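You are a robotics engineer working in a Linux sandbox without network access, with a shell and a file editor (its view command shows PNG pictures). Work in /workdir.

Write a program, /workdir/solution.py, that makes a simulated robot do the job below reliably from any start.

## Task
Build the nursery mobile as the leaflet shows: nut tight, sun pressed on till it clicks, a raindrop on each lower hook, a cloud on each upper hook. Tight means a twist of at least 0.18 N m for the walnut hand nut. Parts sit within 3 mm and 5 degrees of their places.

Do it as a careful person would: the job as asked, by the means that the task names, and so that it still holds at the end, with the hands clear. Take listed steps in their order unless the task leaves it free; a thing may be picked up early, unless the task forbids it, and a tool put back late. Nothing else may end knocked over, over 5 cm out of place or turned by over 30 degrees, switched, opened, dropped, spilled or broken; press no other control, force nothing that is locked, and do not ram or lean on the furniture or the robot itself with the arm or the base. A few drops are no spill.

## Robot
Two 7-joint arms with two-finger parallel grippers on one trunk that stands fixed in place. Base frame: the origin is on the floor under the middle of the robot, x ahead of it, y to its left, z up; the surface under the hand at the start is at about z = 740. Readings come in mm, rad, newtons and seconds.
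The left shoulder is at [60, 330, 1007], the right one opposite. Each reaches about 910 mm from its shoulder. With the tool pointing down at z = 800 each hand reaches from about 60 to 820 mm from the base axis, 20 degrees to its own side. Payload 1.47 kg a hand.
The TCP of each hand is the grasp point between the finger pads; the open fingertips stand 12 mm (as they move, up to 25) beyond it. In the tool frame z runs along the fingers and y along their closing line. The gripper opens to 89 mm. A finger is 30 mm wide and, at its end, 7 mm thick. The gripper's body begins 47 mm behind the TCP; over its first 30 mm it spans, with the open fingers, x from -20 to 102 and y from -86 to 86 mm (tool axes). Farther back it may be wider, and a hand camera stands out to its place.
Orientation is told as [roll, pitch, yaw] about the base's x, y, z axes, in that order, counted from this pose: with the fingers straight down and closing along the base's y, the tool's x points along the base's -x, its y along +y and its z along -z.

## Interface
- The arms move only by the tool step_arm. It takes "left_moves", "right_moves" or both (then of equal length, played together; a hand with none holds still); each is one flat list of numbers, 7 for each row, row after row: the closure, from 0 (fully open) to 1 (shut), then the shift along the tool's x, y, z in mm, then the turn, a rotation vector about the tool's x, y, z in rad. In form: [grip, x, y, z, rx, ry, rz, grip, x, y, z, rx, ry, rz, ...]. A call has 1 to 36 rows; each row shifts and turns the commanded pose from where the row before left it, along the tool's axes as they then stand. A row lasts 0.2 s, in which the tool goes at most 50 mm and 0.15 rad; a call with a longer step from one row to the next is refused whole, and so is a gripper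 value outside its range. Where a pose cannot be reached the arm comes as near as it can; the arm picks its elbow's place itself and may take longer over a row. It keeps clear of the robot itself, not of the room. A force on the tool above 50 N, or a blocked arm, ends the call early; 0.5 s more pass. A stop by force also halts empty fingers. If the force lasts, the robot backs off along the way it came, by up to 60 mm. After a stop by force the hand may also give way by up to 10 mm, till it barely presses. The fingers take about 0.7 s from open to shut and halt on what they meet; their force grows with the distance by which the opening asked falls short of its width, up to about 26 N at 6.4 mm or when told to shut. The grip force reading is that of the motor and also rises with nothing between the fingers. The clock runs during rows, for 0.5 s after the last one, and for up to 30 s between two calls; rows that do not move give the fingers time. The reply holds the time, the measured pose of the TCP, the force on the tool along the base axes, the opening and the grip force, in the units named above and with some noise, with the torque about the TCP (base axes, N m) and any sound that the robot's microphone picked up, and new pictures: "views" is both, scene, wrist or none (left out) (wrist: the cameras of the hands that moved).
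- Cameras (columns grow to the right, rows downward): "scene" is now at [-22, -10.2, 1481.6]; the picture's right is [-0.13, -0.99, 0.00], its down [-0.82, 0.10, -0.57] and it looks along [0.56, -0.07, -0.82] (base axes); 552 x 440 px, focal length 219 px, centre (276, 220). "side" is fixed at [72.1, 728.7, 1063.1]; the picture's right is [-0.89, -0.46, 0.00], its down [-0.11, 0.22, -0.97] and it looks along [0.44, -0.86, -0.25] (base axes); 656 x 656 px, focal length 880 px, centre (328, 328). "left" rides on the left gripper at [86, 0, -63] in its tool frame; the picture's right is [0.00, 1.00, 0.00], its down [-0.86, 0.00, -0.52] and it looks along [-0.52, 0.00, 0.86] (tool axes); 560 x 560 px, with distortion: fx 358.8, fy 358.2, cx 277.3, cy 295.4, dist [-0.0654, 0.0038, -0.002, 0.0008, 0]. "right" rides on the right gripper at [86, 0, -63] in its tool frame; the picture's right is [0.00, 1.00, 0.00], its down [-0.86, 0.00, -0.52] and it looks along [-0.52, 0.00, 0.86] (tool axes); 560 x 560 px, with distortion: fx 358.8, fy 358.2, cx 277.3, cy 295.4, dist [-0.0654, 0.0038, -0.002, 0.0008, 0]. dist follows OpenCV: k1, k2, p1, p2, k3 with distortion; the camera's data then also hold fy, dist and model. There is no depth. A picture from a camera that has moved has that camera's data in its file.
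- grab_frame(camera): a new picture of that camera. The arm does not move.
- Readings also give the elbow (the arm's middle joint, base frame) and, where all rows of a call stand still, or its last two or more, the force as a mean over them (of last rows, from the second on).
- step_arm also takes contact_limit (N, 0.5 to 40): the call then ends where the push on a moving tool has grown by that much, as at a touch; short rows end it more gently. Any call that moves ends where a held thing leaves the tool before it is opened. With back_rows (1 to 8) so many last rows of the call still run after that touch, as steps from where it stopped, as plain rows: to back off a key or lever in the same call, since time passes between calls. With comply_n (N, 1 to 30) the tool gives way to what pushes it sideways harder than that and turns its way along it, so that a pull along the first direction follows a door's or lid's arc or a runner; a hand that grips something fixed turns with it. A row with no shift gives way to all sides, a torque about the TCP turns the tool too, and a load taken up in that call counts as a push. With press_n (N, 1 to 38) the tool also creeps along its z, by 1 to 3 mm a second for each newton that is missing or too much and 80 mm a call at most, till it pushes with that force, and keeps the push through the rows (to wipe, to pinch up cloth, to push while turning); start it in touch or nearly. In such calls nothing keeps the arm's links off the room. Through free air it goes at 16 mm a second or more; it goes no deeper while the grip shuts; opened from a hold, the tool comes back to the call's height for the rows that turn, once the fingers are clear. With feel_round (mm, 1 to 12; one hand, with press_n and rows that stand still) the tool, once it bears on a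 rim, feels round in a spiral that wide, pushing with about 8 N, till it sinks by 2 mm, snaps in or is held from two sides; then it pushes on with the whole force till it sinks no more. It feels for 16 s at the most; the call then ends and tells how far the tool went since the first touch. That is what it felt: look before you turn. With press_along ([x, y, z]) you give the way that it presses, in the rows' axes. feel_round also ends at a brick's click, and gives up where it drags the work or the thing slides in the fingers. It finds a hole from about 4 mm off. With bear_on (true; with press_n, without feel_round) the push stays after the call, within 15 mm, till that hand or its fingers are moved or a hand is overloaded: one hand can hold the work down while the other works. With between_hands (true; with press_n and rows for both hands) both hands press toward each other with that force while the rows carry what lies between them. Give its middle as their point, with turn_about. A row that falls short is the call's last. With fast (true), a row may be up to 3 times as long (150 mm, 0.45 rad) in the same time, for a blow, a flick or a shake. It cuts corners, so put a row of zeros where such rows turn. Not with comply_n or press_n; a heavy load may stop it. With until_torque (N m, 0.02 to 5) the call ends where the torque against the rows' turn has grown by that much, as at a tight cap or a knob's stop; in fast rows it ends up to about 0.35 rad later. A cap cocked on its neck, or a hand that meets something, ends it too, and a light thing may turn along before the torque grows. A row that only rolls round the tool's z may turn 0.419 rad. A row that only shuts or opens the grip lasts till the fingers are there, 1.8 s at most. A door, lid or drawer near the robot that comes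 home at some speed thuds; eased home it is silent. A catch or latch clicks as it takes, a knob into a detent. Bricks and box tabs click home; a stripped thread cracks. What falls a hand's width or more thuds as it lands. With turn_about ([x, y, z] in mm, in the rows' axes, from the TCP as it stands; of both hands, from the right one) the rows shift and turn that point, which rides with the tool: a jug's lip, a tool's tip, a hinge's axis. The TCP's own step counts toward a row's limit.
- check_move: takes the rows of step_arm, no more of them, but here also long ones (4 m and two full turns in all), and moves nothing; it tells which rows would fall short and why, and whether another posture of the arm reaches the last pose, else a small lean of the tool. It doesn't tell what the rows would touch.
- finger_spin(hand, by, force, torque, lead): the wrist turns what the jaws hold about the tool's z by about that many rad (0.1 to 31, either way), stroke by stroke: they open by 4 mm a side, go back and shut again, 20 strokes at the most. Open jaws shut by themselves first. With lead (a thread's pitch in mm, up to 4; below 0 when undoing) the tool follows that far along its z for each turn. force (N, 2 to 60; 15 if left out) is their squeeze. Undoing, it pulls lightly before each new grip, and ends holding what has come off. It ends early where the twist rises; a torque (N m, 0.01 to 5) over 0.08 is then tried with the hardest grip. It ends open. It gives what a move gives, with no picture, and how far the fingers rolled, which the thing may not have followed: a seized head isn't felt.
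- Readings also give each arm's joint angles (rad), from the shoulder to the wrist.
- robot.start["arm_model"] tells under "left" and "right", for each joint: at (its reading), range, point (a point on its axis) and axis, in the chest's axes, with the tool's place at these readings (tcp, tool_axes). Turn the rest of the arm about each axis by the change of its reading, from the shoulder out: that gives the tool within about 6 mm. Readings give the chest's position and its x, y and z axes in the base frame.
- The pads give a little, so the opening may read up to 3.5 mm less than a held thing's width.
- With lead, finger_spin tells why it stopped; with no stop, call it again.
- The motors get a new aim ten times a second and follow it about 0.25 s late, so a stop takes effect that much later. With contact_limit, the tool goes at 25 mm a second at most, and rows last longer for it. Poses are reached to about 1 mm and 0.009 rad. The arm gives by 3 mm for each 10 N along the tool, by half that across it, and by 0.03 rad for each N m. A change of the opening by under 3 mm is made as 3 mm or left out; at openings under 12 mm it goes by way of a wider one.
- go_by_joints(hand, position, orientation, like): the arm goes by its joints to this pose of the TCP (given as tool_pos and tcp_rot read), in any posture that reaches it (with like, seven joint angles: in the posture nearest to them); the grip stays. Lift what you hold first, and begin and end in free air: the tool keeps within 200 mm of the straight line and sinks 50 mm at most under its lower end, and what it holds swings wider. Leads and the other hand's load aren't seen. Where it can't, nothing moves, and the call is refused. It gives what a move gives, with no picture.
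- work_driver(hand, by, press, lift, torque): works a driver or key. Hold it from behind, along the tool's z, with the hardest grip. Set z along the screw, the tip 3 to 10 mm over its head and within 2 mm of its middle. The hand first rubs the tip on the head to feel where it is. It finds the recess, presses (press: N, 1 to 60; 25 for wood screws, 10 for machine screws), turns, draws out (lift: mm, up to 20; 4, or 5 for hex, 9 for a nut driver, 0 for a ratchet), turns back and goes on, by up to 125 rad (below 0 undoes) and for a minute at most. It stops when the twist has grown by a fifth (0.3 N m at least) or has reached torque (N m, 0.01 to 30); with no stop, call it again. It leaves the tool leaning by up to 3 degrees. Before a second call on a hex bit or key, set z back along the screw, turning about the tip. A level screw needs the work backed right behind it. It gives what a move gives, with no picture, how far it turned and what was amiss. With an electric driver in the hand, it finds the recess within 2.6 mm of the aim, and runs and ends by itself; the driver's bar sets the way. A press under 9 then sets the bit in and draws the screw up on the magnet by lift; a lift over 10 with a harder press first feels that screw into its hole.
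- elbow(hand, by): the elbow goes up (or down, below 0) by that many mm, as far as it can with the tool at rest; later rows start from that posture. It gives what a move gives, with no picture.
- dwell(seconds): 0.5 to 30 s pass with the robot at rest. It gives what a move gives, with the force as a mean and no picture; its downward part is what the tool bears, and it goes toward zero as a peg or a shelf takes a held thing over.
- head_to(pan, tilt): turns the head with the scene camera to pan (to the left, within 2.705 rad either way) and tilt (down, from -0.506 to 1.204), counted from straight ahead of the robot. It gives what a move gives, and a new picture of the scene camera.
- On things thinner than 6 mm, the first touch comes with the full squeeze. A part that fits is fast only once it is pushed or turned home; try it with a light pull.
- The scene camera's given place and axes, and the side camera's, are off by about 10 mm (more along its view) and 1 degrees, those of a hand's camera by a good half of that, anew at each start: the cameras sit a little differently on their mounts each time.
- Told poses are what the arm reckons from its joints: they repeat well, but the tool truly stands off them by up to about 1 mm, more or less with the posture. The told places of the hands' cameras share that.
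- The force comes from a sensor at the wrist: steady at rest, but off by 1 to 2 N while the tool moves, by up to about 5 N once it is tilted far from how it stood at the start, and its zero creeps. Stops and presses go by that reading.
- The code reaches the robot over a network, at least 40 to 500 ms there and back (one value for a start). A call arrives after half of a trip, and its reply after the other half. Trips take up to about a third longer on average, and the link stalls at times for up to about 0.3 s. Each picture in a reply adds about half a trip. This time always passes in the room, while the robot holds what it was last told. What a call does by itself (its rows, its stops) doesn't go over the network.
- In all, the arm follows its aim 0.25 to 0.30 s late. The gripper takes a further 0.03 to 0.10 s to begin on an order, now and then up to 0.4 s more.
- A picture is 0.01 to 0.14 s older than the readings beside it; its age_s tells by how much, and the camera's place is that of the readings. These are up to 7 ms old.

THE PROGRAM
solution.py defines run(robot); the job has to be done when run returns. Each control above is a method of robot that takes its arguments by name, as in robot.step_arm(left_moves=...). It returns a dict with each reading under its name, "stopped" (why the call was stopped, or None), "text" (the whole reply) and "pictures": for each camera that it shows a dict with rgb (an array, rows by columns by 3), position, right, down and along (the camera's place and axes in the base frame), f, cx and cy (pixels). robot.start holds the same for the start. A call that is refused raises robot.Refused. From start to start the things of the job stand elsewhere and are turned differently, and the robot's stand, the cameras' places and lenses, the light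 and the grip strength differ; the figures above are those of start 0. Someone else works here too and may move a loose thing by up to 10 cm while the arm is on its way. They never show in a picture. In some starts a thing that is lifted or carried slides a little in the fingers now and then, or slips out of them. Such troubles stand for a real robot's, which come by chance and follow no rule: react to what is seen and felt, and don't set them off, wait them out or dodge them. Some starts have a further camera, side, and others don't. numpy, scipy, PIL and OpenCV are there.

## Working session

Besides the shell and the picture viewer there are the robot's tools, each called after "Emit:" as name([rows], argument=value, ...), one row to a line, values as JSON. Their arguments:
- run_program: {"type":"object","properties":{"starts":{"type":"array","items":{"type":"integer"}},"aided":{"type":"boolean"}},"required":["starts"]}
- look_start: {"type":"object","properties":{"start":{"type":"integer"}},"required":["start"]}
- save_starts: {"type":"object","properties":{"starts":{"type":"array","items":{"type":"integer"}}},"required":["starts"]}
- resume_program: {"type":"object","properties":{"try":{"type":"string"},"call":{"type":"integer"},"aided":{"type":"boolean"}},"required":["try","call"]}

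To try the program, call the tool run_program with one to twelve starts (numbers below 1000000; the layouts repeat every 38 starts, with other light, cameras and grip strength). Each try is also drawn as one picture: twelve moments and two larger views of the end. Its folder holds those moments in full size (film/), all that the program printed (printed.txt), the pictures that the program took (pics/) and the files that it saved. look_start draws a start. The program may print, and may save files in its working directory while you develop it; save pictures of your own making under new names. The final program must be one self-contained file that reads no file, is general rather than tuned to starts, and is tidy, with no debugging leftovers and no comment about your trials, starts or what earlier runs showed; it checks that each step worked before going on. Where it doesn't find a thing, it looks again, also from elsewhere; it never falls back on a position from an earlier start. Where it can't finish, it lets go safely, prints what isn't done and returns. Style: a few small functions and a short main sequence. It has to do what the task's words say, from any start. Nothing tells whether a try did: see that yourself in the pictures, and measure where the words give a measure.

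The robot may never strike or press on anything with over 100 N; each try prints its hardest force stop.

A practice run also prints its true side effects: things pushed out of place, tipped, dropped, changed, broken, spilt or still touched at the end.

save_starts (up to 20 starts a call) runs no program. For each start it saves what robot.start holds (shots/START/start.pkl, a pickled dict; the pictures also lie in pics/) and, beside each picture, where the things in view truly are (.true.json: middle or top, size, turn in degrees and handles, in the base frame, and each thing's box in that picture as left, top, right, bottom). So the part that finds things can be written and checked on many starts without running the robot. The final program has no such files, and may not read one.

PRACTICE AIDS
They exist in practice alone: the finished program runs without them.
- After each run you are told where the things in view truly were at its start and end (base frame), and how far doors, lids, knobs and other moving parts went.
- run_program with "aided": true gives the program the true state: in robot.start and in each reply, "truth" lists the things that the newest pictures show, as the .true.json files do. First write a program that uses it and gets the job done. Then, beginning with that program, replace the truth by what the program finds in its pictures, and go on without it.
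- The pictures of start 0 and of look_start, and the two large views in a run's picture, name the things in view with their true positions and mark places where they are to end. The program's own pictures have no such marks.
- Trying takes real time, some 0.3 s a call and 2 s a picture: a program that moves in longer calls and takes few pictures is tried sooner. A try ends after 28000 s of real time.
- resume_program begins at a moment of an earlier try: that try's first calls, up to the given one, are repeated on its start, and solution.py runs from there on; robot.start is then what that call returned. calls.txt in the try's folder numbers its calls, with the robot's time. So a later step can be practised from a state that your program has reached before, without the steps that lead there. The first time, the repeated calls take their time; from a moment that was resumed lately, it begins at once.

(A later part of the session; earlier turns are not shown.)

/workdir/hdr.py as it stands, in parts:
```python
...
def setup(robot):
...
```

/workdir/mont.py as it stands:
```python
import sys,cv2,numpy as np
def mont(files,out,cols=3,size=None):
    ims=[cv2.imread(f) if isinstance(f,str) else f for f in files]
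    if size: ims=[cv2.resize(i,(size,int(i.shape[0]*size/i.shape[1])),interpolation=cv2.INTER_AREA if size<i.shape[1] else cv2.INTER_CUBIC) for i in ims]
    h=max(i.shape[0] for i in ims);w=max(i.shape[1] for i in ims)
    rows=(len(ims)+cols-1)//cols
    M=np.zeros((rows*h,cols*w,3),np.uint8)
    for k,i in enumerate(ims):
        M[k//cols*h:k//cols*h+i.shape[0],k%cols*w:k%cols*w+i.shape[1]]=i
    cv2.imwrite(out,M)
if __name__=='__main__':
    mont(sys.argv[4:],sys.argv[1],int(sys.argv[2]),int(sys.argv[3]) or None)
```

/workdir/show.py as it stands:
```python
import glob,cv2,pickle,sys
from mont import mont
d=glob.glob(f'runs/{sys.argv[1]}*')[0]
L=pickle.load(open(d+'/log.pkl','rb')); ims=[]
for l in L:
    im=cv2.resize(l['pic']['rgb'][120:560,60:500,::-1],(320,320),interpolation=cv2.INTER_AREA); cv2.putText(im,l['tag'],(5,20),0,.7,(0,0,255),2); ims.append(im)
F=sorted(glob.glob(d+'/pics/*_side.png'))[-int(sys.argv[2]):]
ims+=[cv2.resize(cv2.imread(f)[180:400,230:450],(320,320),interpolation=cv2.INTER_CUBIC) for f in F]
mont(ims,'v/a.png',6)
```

Emit:
resume_program(try="012_start0", call=163)

```text
start 0: the program ran to its end; ended at 461 s after 27 calls; force stops 0; side effects: mb sun is still touched; picture: runs/017_start0/film.png
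truly, at the start (base frame, mm): mobile post middle [578.0, 99.0, 852.0], turned -91.0 degrees; teal felt ring middle [566.0, 240.0, 752.0], turned -91.0 degrees; large hook cross middle [385.0, 184.0, 756.0], turned -91.0 degrees; white spacer sleeve middle [340.0, 24.0, 769.0], turned 79.0 degrees; small hook cross middle [530.0, -210.0, 756.0], turned -91.0 degrees; red spacer ring middle [282.0, 45.0, 752.0], turned -136.0 degrees; blue felt raindrop middle [348.0, -89.0, 779.0], turned 128.0 degrees; white felt cloud middle [356.0, -166.0, 774.0], turned -91.0 degrees; blue felt raindrop middle [468.0, -357.0, 750.0], turned 177.0 degrees; white felt cloud middle [380.0, -257.0, 774.0], turned -91.0 degrees; blue felt raindrop middle [445.0, -245.0, 779.0], turned -19.0 degrees; white felt cloud middle [329.0, -21.0, 774.0], turned -9.0 degrees; blue felt raindrop middle [341.0, -345.0, 772.0], turned 81.0 degrees; white felt cloud middle [478.0, -104.0, 774.0], turned 171.0 degrees; walnut hand nut middle [405.0, -108.0, 754.0], turned 173.0 degrees; yellow felt sun middle [587.0, -121.0, 762.0], turned -91.0 degrees
truly, at the end (base frame, mm): mobile post middle [462.0, -10.0, 855.0], turned -94.0 degrees; teal felt ring middle [462.0, -9.0, 776.0], turned -91.0 degrees; large hook cross middle [462.0, -10.0, 858.0], turned -94.0 degrees; white spacer sleeve middle [462.0, -9.0, 885.0], turned 75.0 degrees; small hook cross middle [462.0, -9.0, 915.0], turned -95.0 degrees; red spacer ring middle [461.0, -10.0, 926.0], turned -140.0 degrees; blue felt raindrop middle [350.0, -90.0, 779.0], turned 128.0 degrees; white felt cloud middle [358.0, -167.0, 774.0], turned -91.0 degrees; blue felt raindrop middle [468.0, -357.0, 750.0], turned 177.0 degrees;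 white felt cloud middle [382.0, -258.0, 774.0], turned -91.0 degrees; blue felt raindrop middle [447.0, -246.0, 779.0], turned -19.0 degrees; white felt cloud middle [331.0, -22.0, 774.0], turned -9.0 degrees; blue felt raindrop middle [341.0, -345.0, 772.0], turned 81.0 degrees; white felt cloud middle [480.0, -105.0, 774.0], turned 171.0 degrees; walnut hand nut middle [462.0, -9.0, 938.0], turned 149.0 degrees; yellow felt sun middle [462.0, -9.0, 965.0], turned -92.0 degrees
jgo [ 350  330 1100] [-0.8  0.1 -0.3] [ 0.01 -0.63 -0.    2.22 -0.    1.55 -2.74] [ 0.02 -0.   -0.02  0.   -0.01 -0.    0.01] 420.9 None
jgo [ 589 -122 1030] [ 0.9  0.1 -0.1] [ 0.37  0.32 -0.    1.45 -0.    1.37 -2.37] [-0.02  0.01  0.03 -0.01 -0.01  0.01  0.01] 424.2 None
sun high 427.9 p [ 588.8 -122.   850.5] rot [0.002, 0.002, -0.405] F [ 0.1 -0.8  0.2] M [0.14 0.03 0.03] gap 56.0 0.0 []
sun pre 433.6 p [ 589.6 -122.1  774.4] rot [-0.002, -0.002, -0.401] F [ 0.1 -1.   0.1] M [0.16 0.02 0.02] gap 56.0 0.1 []
grip 434.9 p [ 589.5 -122.1  774.4] rot [-0.002, -0.002, -0.401] F [ 0.1 -0.9  0.1] M [0.15 0.01 0.01] gap 45.8 0.1 []
grip 435.9 p [ 589.5 -122.1  774.4] rot [-0.004, -0.002, -0.401] F [ 0.1 -0.9  0.1] M [0.14 0.02 0.02] gap 43.0 0.1 []
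grip 438.0 p [ 589.6 -122.4  774.7] rot [-0.002, -0.004, -0.4] F [0.3 0.  1.9] M [0.2  0.   0.02] gap 38.8 1.4 []
grip 439.0 p [ 589.3 -122.3  774.6] rot [0.0, -0.004, -0.402] F [ 1.4 -0.8  2.7] M [ 0.13 -0.03  0.02] gap 36.8 2.1 []
shut 440.1 p [ 589.2 -122.3  774.6] rot [0.0, -0.004, -0.402] F [ 1.6 -1.1  2.8] M [0.17 0.02 0.02] gap 36.8 1.7 []
sun above 447.5 p [462.5  -9.8 990.7] rot [-0.003, 0.005, -0.391] F [ 0.1 -0.9  0. ] M [0.16 0.02 0.02] gap 36.8 1.4 []
STOP stopped in row 8 (right hand): the force on the tool changed by as much as was asked; the commanded pose now lies on the row's line, as far along as the tool got
0 0 bottom [462.4  -9.5 957.5] [ 0.2 -0.8  0. ] 2.0
STOP stopped in row 5 (right hand): the force on the tool changed by as much as was asked; the commanded pose now lies on the row's line, as far along as the tool got
1.5 0 bottom [463.7  -9.8 958.1] [ 0.1 -0.8  0.6] 1.4
STOP stopped in row 5 (right hand): the force on the tool changed by as much as was asked; the commanded pose now lies on the row's line, as far along as the tool got
-1.5 0 bottom [460.7  -9.8 958.1] [ 0.  -0.8  0.5] 1.1
STOP stopped in row 13 (right hand): the force on the tool changed by as much as was asked; the commanded pose now lies on the row's line, as far along as the tool got
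0 1.5 bottom [461.9  -8.6 950.4] [ 0.1 -0.9  0.6] 2.3
end 460.7 p [462.2  -8.9 978. ] rot [-0.002, -0.002, -0.4] F [ 0.1 -0.7  0.4] M [0.11 0.02 0.02] gap 36.8 1.7 []
```

```bash
cd /workdir; cut -c1-170 runs/017_start0/printed.txt | grep -v STOP | head -9; tail -1 runs/017_start0/calls.txt; python show.py 017 2
```

```text
jgo [ 350  330 1100] [-0.8  0.1 -0.3] [ 0.01 -0.63 -0.    2.22 -0.    1.55 -2.74] [ 0.02 -0.   -0.02  0.   -0.01 -0.    0.01] 420.9 None
jgo [ 589 -122 1030] [ 0.9  0.1 -0.1] [ 0.37  0.32 -0.    1.45 -0.    1.37 -2.37] [-0.02  0.01  0.03 -0.01 -0.01  0.01  0.01] 424.2 None
sun high 427.9 p [ 588.8 -122.   850.5] rot [0.002, 0.002, -0.405] F [ 0.1 -0.8  0.2] M [0.14 0.03 0.03] gap 56.0 0.0 []
sun pre 433.6 p [ 589.6 -122.1  774.4] rot [-0.002, -0.002, -0.401] F [ 0.1 -1.   0.1] M [0.16 0.02 0.02] gap 56.0 0.1 []
grip 434.9 p [ 589.5 -122.1  774.4] rot [-0.002, -0.002, -0.401] F [ 0.1 -0.9  0.1] M [0.15 0.01 0.01] gap 45.8 0.1 []
grip 435.9 p [ 589.5 -122.1  774.4] rot [-0.004, -0.002, -0.401] F [ 0.1 -0.9  0.1] M [0.14 0.02 0.02] gap 43.0 0.1 []
grip 438.0 p [ 589.6 -122.4  774.7] rot [-0.002, -0.004, -0.4] F [0.3 0.  1.9] M [0.2  0.   0.02] gap 38.8 1.4 []
grip 439.0 p [ 589.3 -122.3  774.6] rot [0.0, -0.004, -0.402] F [ 1.4 -0.8  2.7] M [ 0.13 -0.03  0.02] gap 36.8 2.1 []
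shut 440.1 p [ 589.2 -122.3  774.6] rot [0.0, -0.004, -0.402] F [ 1.6 -1.1  2.8] M [0.17 0.02 0.02] gap 36.8 1.7 []
190 460.9 s grab_frame
```

View /workdir/v/a.png

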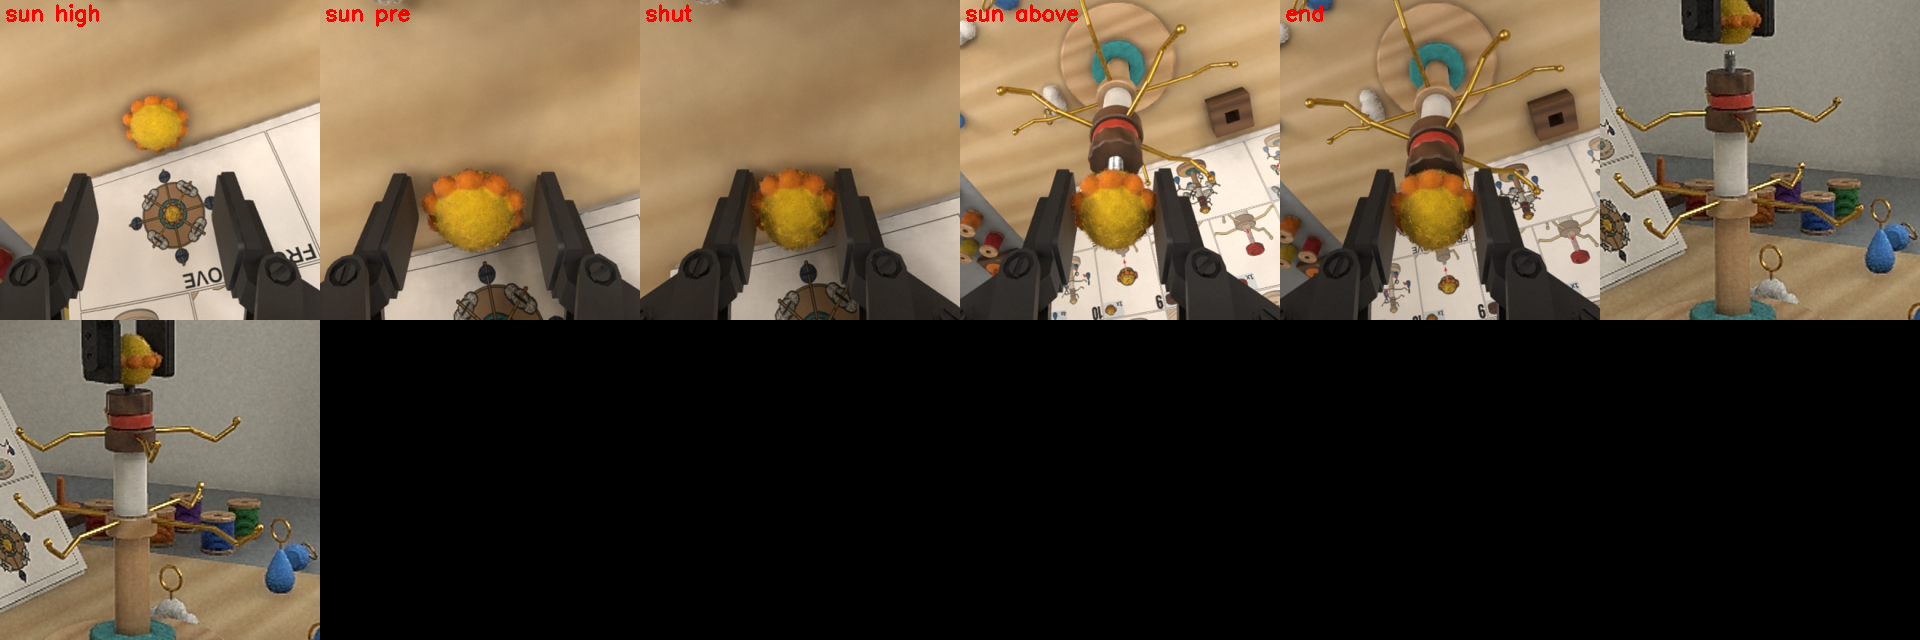

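```bash
cd /workdir; cat > solution.py <<'E'
import os,sys,pickle
def run(robot):
    sys.path.insert(0,'/workdir')
    from hdr import setup,rot,np,Rot
    L,R,say,snap,side,G=setup(robot)
    R.grip=G(37); p=R.p.copy(); Rv=rot([0,0,-.4]); off=p[2]-950.4
    R.go([p[0],p[1],963+off],Rv,step=3); R.set(1); snap(R,'shut')
    R.go([p[0],p[1],945+off],Rv,step=1,contact_limit=1.5); say(R,'down'); print(R.p[2]-off)
    R.go([p[0],p[1],963+off],Rv,step=3); R.go([p[0]+1.5,p[1]-1,960+off],Rv,step=3); R.go([p[0]+1.5,p[1]-1,945+off],Rv,step=1,contact_limit=1.5); say(R,'down off'); print(R.p[2]-off)
    R.set(1,8,press_n=20,feel_round=3); say(R,'feel'); print(R.p[2]-off); print(R.r['text'][-300:],[k for k in R.r if not k.startswith(('left','right'))])
    R.set(1,5,press_n=25); say(R,'press'); print(R.p[2]-off)
    R.set(G(56)); snap(R,'open'); R.go(R.p+[0,0,60]); side()
E
```

```text
(no output)
```

Emit:
resume_program(try="017_start0", call=190)

```text
start 0: the program ran to its end; ended at 494 s after 13 calls; force stops 0; side effects: none; picture: runs/018_start0/film.png
truly, at the start (base frame, mm): mobile post middle [578.0, 99.0, 852.0], turned -91.0 degrees; teal felt ring middle [566.0, 240.0, 752.0], turned -91.0 degrees; large hook cross middle [385.0, 184.0, 756.0], turned -91.0 degrees; white spacer sleeve middle [340.0, 24.0, 769.0], turned 79.0 degrees; small hook cross middle [530.0, -210.0, 756.0], turned -91.0 degrees; red spacer ring middle [282.0, 45.0, 752.0], turned -136.0 degrees; blue felt raindrop middle [348.0, -89.0, 779.0], turned 128.0 degrees; white felt cloud middle [356.0, -166.0, 774.0], turned -91.0 degrees; blue felt raindrop middle [468.0, -357.0, 750.0], turned 177.0 degrees; white felt cloud middle [380.0, -257.0, 774.0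], turned -91.0 degrees; blue felt raindrop middle [445.0, -245.0, 779.0], turned -19.0 degrees; white felt cloud middle [329.0, -21.0, 774.0], turned -9.0 degrees; blue felt raindrop middle [341.0, -345.0, 772.0], turned 81.0 degrees; white felt cloud middle [478.0, -104.0, 774.0], turned 171.0 degrees; walnut hand nut middle [405.0, -108.0, 754.0], turned 173.0 degrees; yellow felt sun middle [587.0, -121.0, 762.0], turned -91.0 degrees
truly, at the end (base frame, mm): mobile post middle [462.0, -10.0, 854.0], turned -92.0 degrees; teal felt ring middle [462.0, -9.0, 776.0], turned -91.0 degrees; large hook cross middle [462.0, -10.0, 858.0], turned -93.0 degrees; white spacer sleeve middle [462.0, -9.0, 885.0], turned 76.0 degrees; small hook cross middle [462.0, -9.0, 915.0], turned -93.0 degrees; red spacer ring middle [461.0, -10.0, 926.0], turned -138.0 degrees; blue felt raindrop middle [350.0, -90.0, 779.0], turned 128.0 degrees; white felt cloud middle [358.0, -167.0, 774.0], turned -91.0 degrees; blue felt raindrop middle [468.0, -357.0, 750.0], turned 177.0 degrees; white felt cloud middle [382.0, -258.0, 774.0], turned -91.0 degrees; blue felt raindrop middle [447.0, -246.0, 779.0], turned -19.0 degrees; white felt cloud middle [331.0, -22.0, 774.0], turned -9.0 degrees; blue felt raindrop middle [341.0, -345.0, 772.0], turned 81.0 degrees; white felt cloud middle [480.0, -105.0, 774.0], turned 171.0 degrees; walnut hand nut middle [462.0, -10.0, 938.0], turned 151.0 degrees; yellow felt sun middle [567.0, 29.0, 764.0], turned 167.0 degrees
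shut 465.4 p [462.1  -8.7 990. ] rot [-0.002, -0.002, -0.4] F [ 0.2 -0.8 -0.2] M [0.14 0.02 0.02] gap 22.8 23.6 []
STOP stopped in row 6 (right hand): the force on the tool changed by as much as was asked; the commanded pose now lies on the row's line, as far along as the tool got
down 467.3 p [461.5  -8.8 986.2] rot [-0.002, -0.002, -0.4] F [ 0.3 -0.7  0.3] M [0.14 0.02 0.03] gap 23.1 24.3 ["stopped in row 6 (right hand): the force on the tool changed by as much as was asked; the commanded pose now lies on the row's line, as far along as t"]
958.6
STOP stopped in row 3 (right hand): the force on the tool changed by as much as was asked; the commanded pose now lies on the row's line, as far along as the tool got
down off 470.7 p [463.6  -9.9 986.3] rot [-0.002, -0.002, -0.4] F [ 0.2 -0.7  0.4] M [0.13 0.02 0.02] gap 23.1 24.3 ["stopped in row 3 (right hand): the force on the tool changed by as much as was asked; the commanded pose now lies on the row's line, as far along as t"]
958.6999999999999
feel 487.9 p [464.8 -11.4 986.5] rot [0.011, -0.009, -0.414] F [-0.3 -0.4  8.4] M [0.15 0.04 0.02] gap 23.1 25.0 ['the right tool went since the first touch: [0.4, -2.0, 0.0]']
958.9
bout the tool's z of: [5.061, -1.047]
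the right tool went since the first touch: [0.4, -2.0, 0.0]
chest position: [-0.2, 0.1, 1007.0]
chest axes: [[1.0, 0.0, 0.0002], [0.0, 1.0, 0.0], [-0.0002, 0.0, 1.0]]
head pan, tilt: [-0.127, 0.97]
hardest press of base, trunk or arm so far: 47 N
stops so far: 2 ['stopped', 'text', 'time', 'the right tool went since the first touch', 'chest position', 'chest axes', 'head pan, tilt', 'hardest press of base, trunk or arm so far', 'stops so far', 'pictures']
press 489.6 p [466.8  -9.  986.2] rot [0.021, -0.014, -0.405] F [-0.9 -1.1 25.3] M [0.14 0.11 0.01] gap 23.1 24.0 []
958.6
open 492.3 p [467.3  -9.1 985.9] rot [0.021, -0.014, -0.403] F [ 0.1 -0.6 -0.1] M [0.12 0.01 0.02] gap 55.6 0.1 []
```

```bash
cd /workdir; cut -c1-420 runs/018_start0/printed.txt | grep -v STOP; tail -1 runs/018_start0/calls.txt; python show.py 018 1
```

```text
shut 465.4 p [462.1  -8.7 990. ] rot [-0.002, -0.002, -0.4] F [ 0.2 -0.8 -0.2] M [0.14 0.02 0.02] gap 22.8 23.6 []
down 467.3 p [461.5  -8.8 986.2] rot [-0.002, -0.002, -0.4] F [ 0.3 -0.7  0.3] M [0.14 0.02 0.03] gap 23.1 24.3 ["stopped in row 6 (right hand): the force on the tool changed by as much as was asked; the commanded pose now lies on the row's line, as far along as t"]
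958.6
down off 470.7 p [463.6  -9.9 986.3] rot [-0.002, -0.002, -0.4] F [ 0.2 -0.7  0.4] M [0.13 0.02 0.02] gap 23.1 24.3 ["stopped in row 3 (right hand): the force on the tool changed by as much as was asked; the commanded pose now lies on the row's line, as far along as t"]
958.6999999999999
feel 487.9 p [464.8 -11.4 986.5] rot [0.011, -0.009, -0.414] F [-0.3 -0.4  8.4] M [0.15 0.04 0.02] gap 23.1 25.0 ['the right tool went since the first touch: [0.4, -2.0, 0.0]']
958.9
bout the tool's z of: [5.061, -1.047]
the right tool went since the first touch: [0.4, -2.0, 0.0]
chest position: [-0.2, 0.1, 1007.0]
chest axes: [[1.0, 0.0, 0.0002], [0.0, 1.0, 0.0], [-0.0002, 0.0, 1.0]]
head pan, tilt: [-0.127, 0.97]
hardest press of base, trunk or arm so far: 47 N
stops so far: 2 ['stopped', 'text', 'time', 'the right tool went since the first touch', 'chest position', 'chest axes', 'head pan, tilt', 'hardest press of base, trunk or arm so far', 'stops so far', 'pictures']
press 489.6 p [466.8  -9.  986.2] rot [0.021, -0.014, -0.405] F [-0.9 -1.1 25.3] M [0.14 0.11 0.01] gap 23.1 24.0 []
958.6
open 492.3 p [467.3  -9.1 985.9] rot [0.021, -0.014, -0.403] F [ 0.1 -0.6 -0.1] M [0.12 0.01 0.02] gap 55.6 0.1 []
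203 493.6 s grab_frame
```

View /workdir/v/a.png

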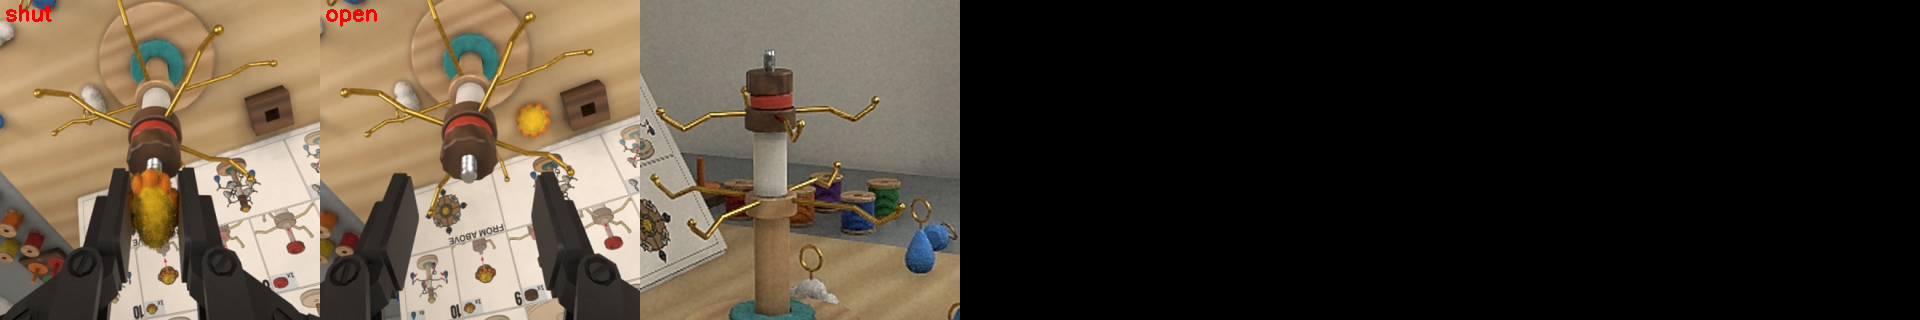

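```bash
cd /workdir; ls; cat lib0.py; cat kin0.py; cat hdr.py
```

```text
__pycache__
ba0.py
cal0.pkl
cal0.py
cal1.py
cal2.py
cal2_cam.pkl
cal2_tool.pkl
cams.pkl
hdr.py
kin0.py
lib0.py
mont.py
pics
rect.py
runs
shots
show.py
solution.py
src
start0
t1.py
t2.py
t3.py
truth.py
v
vis0.py
import numpy as np, cv2, os, time, pickle
from scipy.spatial.transform import Rotation as Rot
R0=np.diag([-1.,1,-1])
def rot(rpy): return Rot.from_euler('xyz',rpy).as_matrix()@R0
def rpy(R): return Rot.from_matrix(R@R0).as_euler('xyz')
class Arm:
    def __init__(s,robot,side):
        s.robot,s.side=robot,side; s.read(robot.start); s.grip=0.
    def read(s,r):
        s.r=r; s.p=np.array(r[s.side+'_tool_pos'],float); s.R=rot(r[s.side+'_tcp_rot'])
        s.F=np.array(r[s.side+'_wrist_force']); s.M=np.array(r[s.side+'_moment']); s.gap=r[s.side+'_finger_gap']; s.q=np.array(r[s.side+'_joint angles'])
        return r
    def rows(s,ways,step=45,turn=.14,grip=None):
        p,R=s.p,s.R; out=[]
        g=s.grip if grip is None else grip
        for p1,R1 in ways:
            p1=np.array(p1,float); R1=R if R1 is None else R1
            w=Rot.from_matrix(R.T@R1).as_rotvec()
            n=max(1,int(np.ceil(max(np.linalg.norm(p1-p)/step,np.linalg.norm(w)/turn))))
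            d=(p1-p)/n
            for i in range(n):
                out.append([g,*(R.T@d),*(w/n)]); R=R@Rot.from_rotvec(w/n).as_matrix()
            p=p1
        return out
    def play(s,rows,**k):
        for i in range(0,len(rows),36):
            last=i+36>=len(rows)
            kk={a:b for a,b in k.items() if last or a!='views'}
            r=s.read(s.robot.step_arm(**{s.side+'_moves':[float(x) for row in rows[i:i+36] for x in row]},**kk))
            if r['stopped']: print('STOP',r['stopped']); break
        s.grip=rows[-1][0]
        return r
    def go(s,p,R=None,step=45,turn=.14,grip=None,**k):
        return s.play(s.rows([(p,R)],step,turn,grip),**k)
    def set(s,g,n=1,**k):
        return s.play([[g,0,0,0,0,0,0]]*n,**k)
    def cam_pose(s,target,dist,R):
        along=R@np.array([-.519,0,.855])
        return np.array(target,float)-along*dist-R@np.array([86,0,-63.])
from kin0 import Kin
def jgo(s,p,R,pref=-.3):
    k=Kin(s.robot.start['arm_model'][s.side]) if not hasattr(s,'k') else s.k
    q=k.best(p,R,s.q,pref)
    try:
        r=s.read(s.robot.go_by_joints(hand=s.side,position=[float(v) for v in p],orientation=[float(v) for v in rpy(R)],like=[float(v) for v in q]))
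    except s.robot.Refused as e:
        print("REFUSED",p,e); raise
    print('jgo',np.round(p),np.round(s.p-p,1),np.round(q,2),np.round(s.q-q,2),r['time'],r['stopped'])
    return r
Arm.jgo=jgo
import numpy as np
from scipy.spatial.transform import Rotation as Rot
class Kin:
    def __init__(s,m,chest=(0,0,1007)):
        s.at=np.array(m['at']); s.lim=np.array(m['range']); s.pt=np.array(m['point'])+chest
        s.ax=np.array(m['axis']); s.ax/=np.linalg.norm(s.ax,axis=1)[:,None]
        s.tcp=np.array(m['tcp'])+chest; s.R=Rot.from_matrix(np.array(m['tool_axes']).T).as_matrix()
    def fk(s,q):
        R=np.eye(3);t=np.zeros(3);P=[];A=[]
        Rs=Rot.from_rotvec(s.ax*(q-s.at)[:,None]).as_matrix()
        for i in range(7):
            P.append(R@s.pt[i]+t);A.append(R@s.ax[i])
            t=t+R@(s.pt[i]-Rs[i]@s.pt[i]);R=R@Rs[i]
        return R@s.tcp+t,R@s.R,np.array(P),np.array(A)
    def ik(s,p,R,q0,pref=None,iters=60):
        q=np.array(q0,float)
        for i in range(iters):
            p1,R1,P,A=s.fk(q)
            e=np.r_[(p-p1)/300,Rot.from_matrix(R@R1.T).as_rotvec()]
            J=np.vstack([np.cross(A,p1-P).T/300,A.T])
            Ji=J.T@np.linalg.inv(J@J.T+1e-4*np.eye(6))
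            dq=Ji@e
            if pref is not None and i<iters-10:
                g=np.zeros(7); g[2]=pref-q[2]
                dq+=(np.eye(7)-Ji@J)@g*.5
            q=np.clip(q+dq/max(1,np.abs(dq).max()/.4),s.lim[:,0]+.02,s.lim[:,1]-.02)
        return q,np.linalg.norm(e)
    def best(s,p,R,qnow,pref=-.3):
        out=[]
        for q7 in (-2.5,-.8,.8,2.5):
            q,e=s.ik(np.array(p,float),R,[.7,-.2,-.2,2,0,1.4,q7],pref)
            out.append((e>1e-3,abs(q[6])>2.9,np.abs(q-qnow).sum(),q))
        return min(out,key=lambda o:o[:3])[3]
import sys,pickle
from lib0 import Arm,rot,np,Rot,Kin
def setup(robot):
    AM=pickle.load(open('/workdir/shots/0/start.pkl','rb'))['arm_model']
    L,R=Arm(robot,'left'),Arm(robot,'right'); L.k=Kin(AM['left']); R.k=Kin(AM['right'])
    robot.start.setdefault('arm_model',AM)
    log=[]
    def say(A,tag):
        r=A.r; print(tag,r['time'],'p',A.p,'rot',r[A.side+'_tcp_rot'],'F',A.F,'M',A.M,'gap',A.gap,r[A.side+'_grasp_force'],[l[:150] for l in r['text'].split('\n') if not l.startswith(('left','right','chest','head','time','hardest','stops so'))])
    def snap(A,tag):
        r=A.set(A.grip,2,views='wrist'); p=r['pictures'][A.side]; say(A,tag)
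        log.append(dict(side=A.side,cam=A.side,pic=p,p=A.p.copy(),R=A.R.copy(),gap=A.gap,q=A.q.copy(),tag=tag))
        pickle.dump(log,open('log.pkl','wb'))
    def side(): robot.grab_frame(camera='side')
    return L,R,say,snap,side,lambda gap:1-gap/89
```

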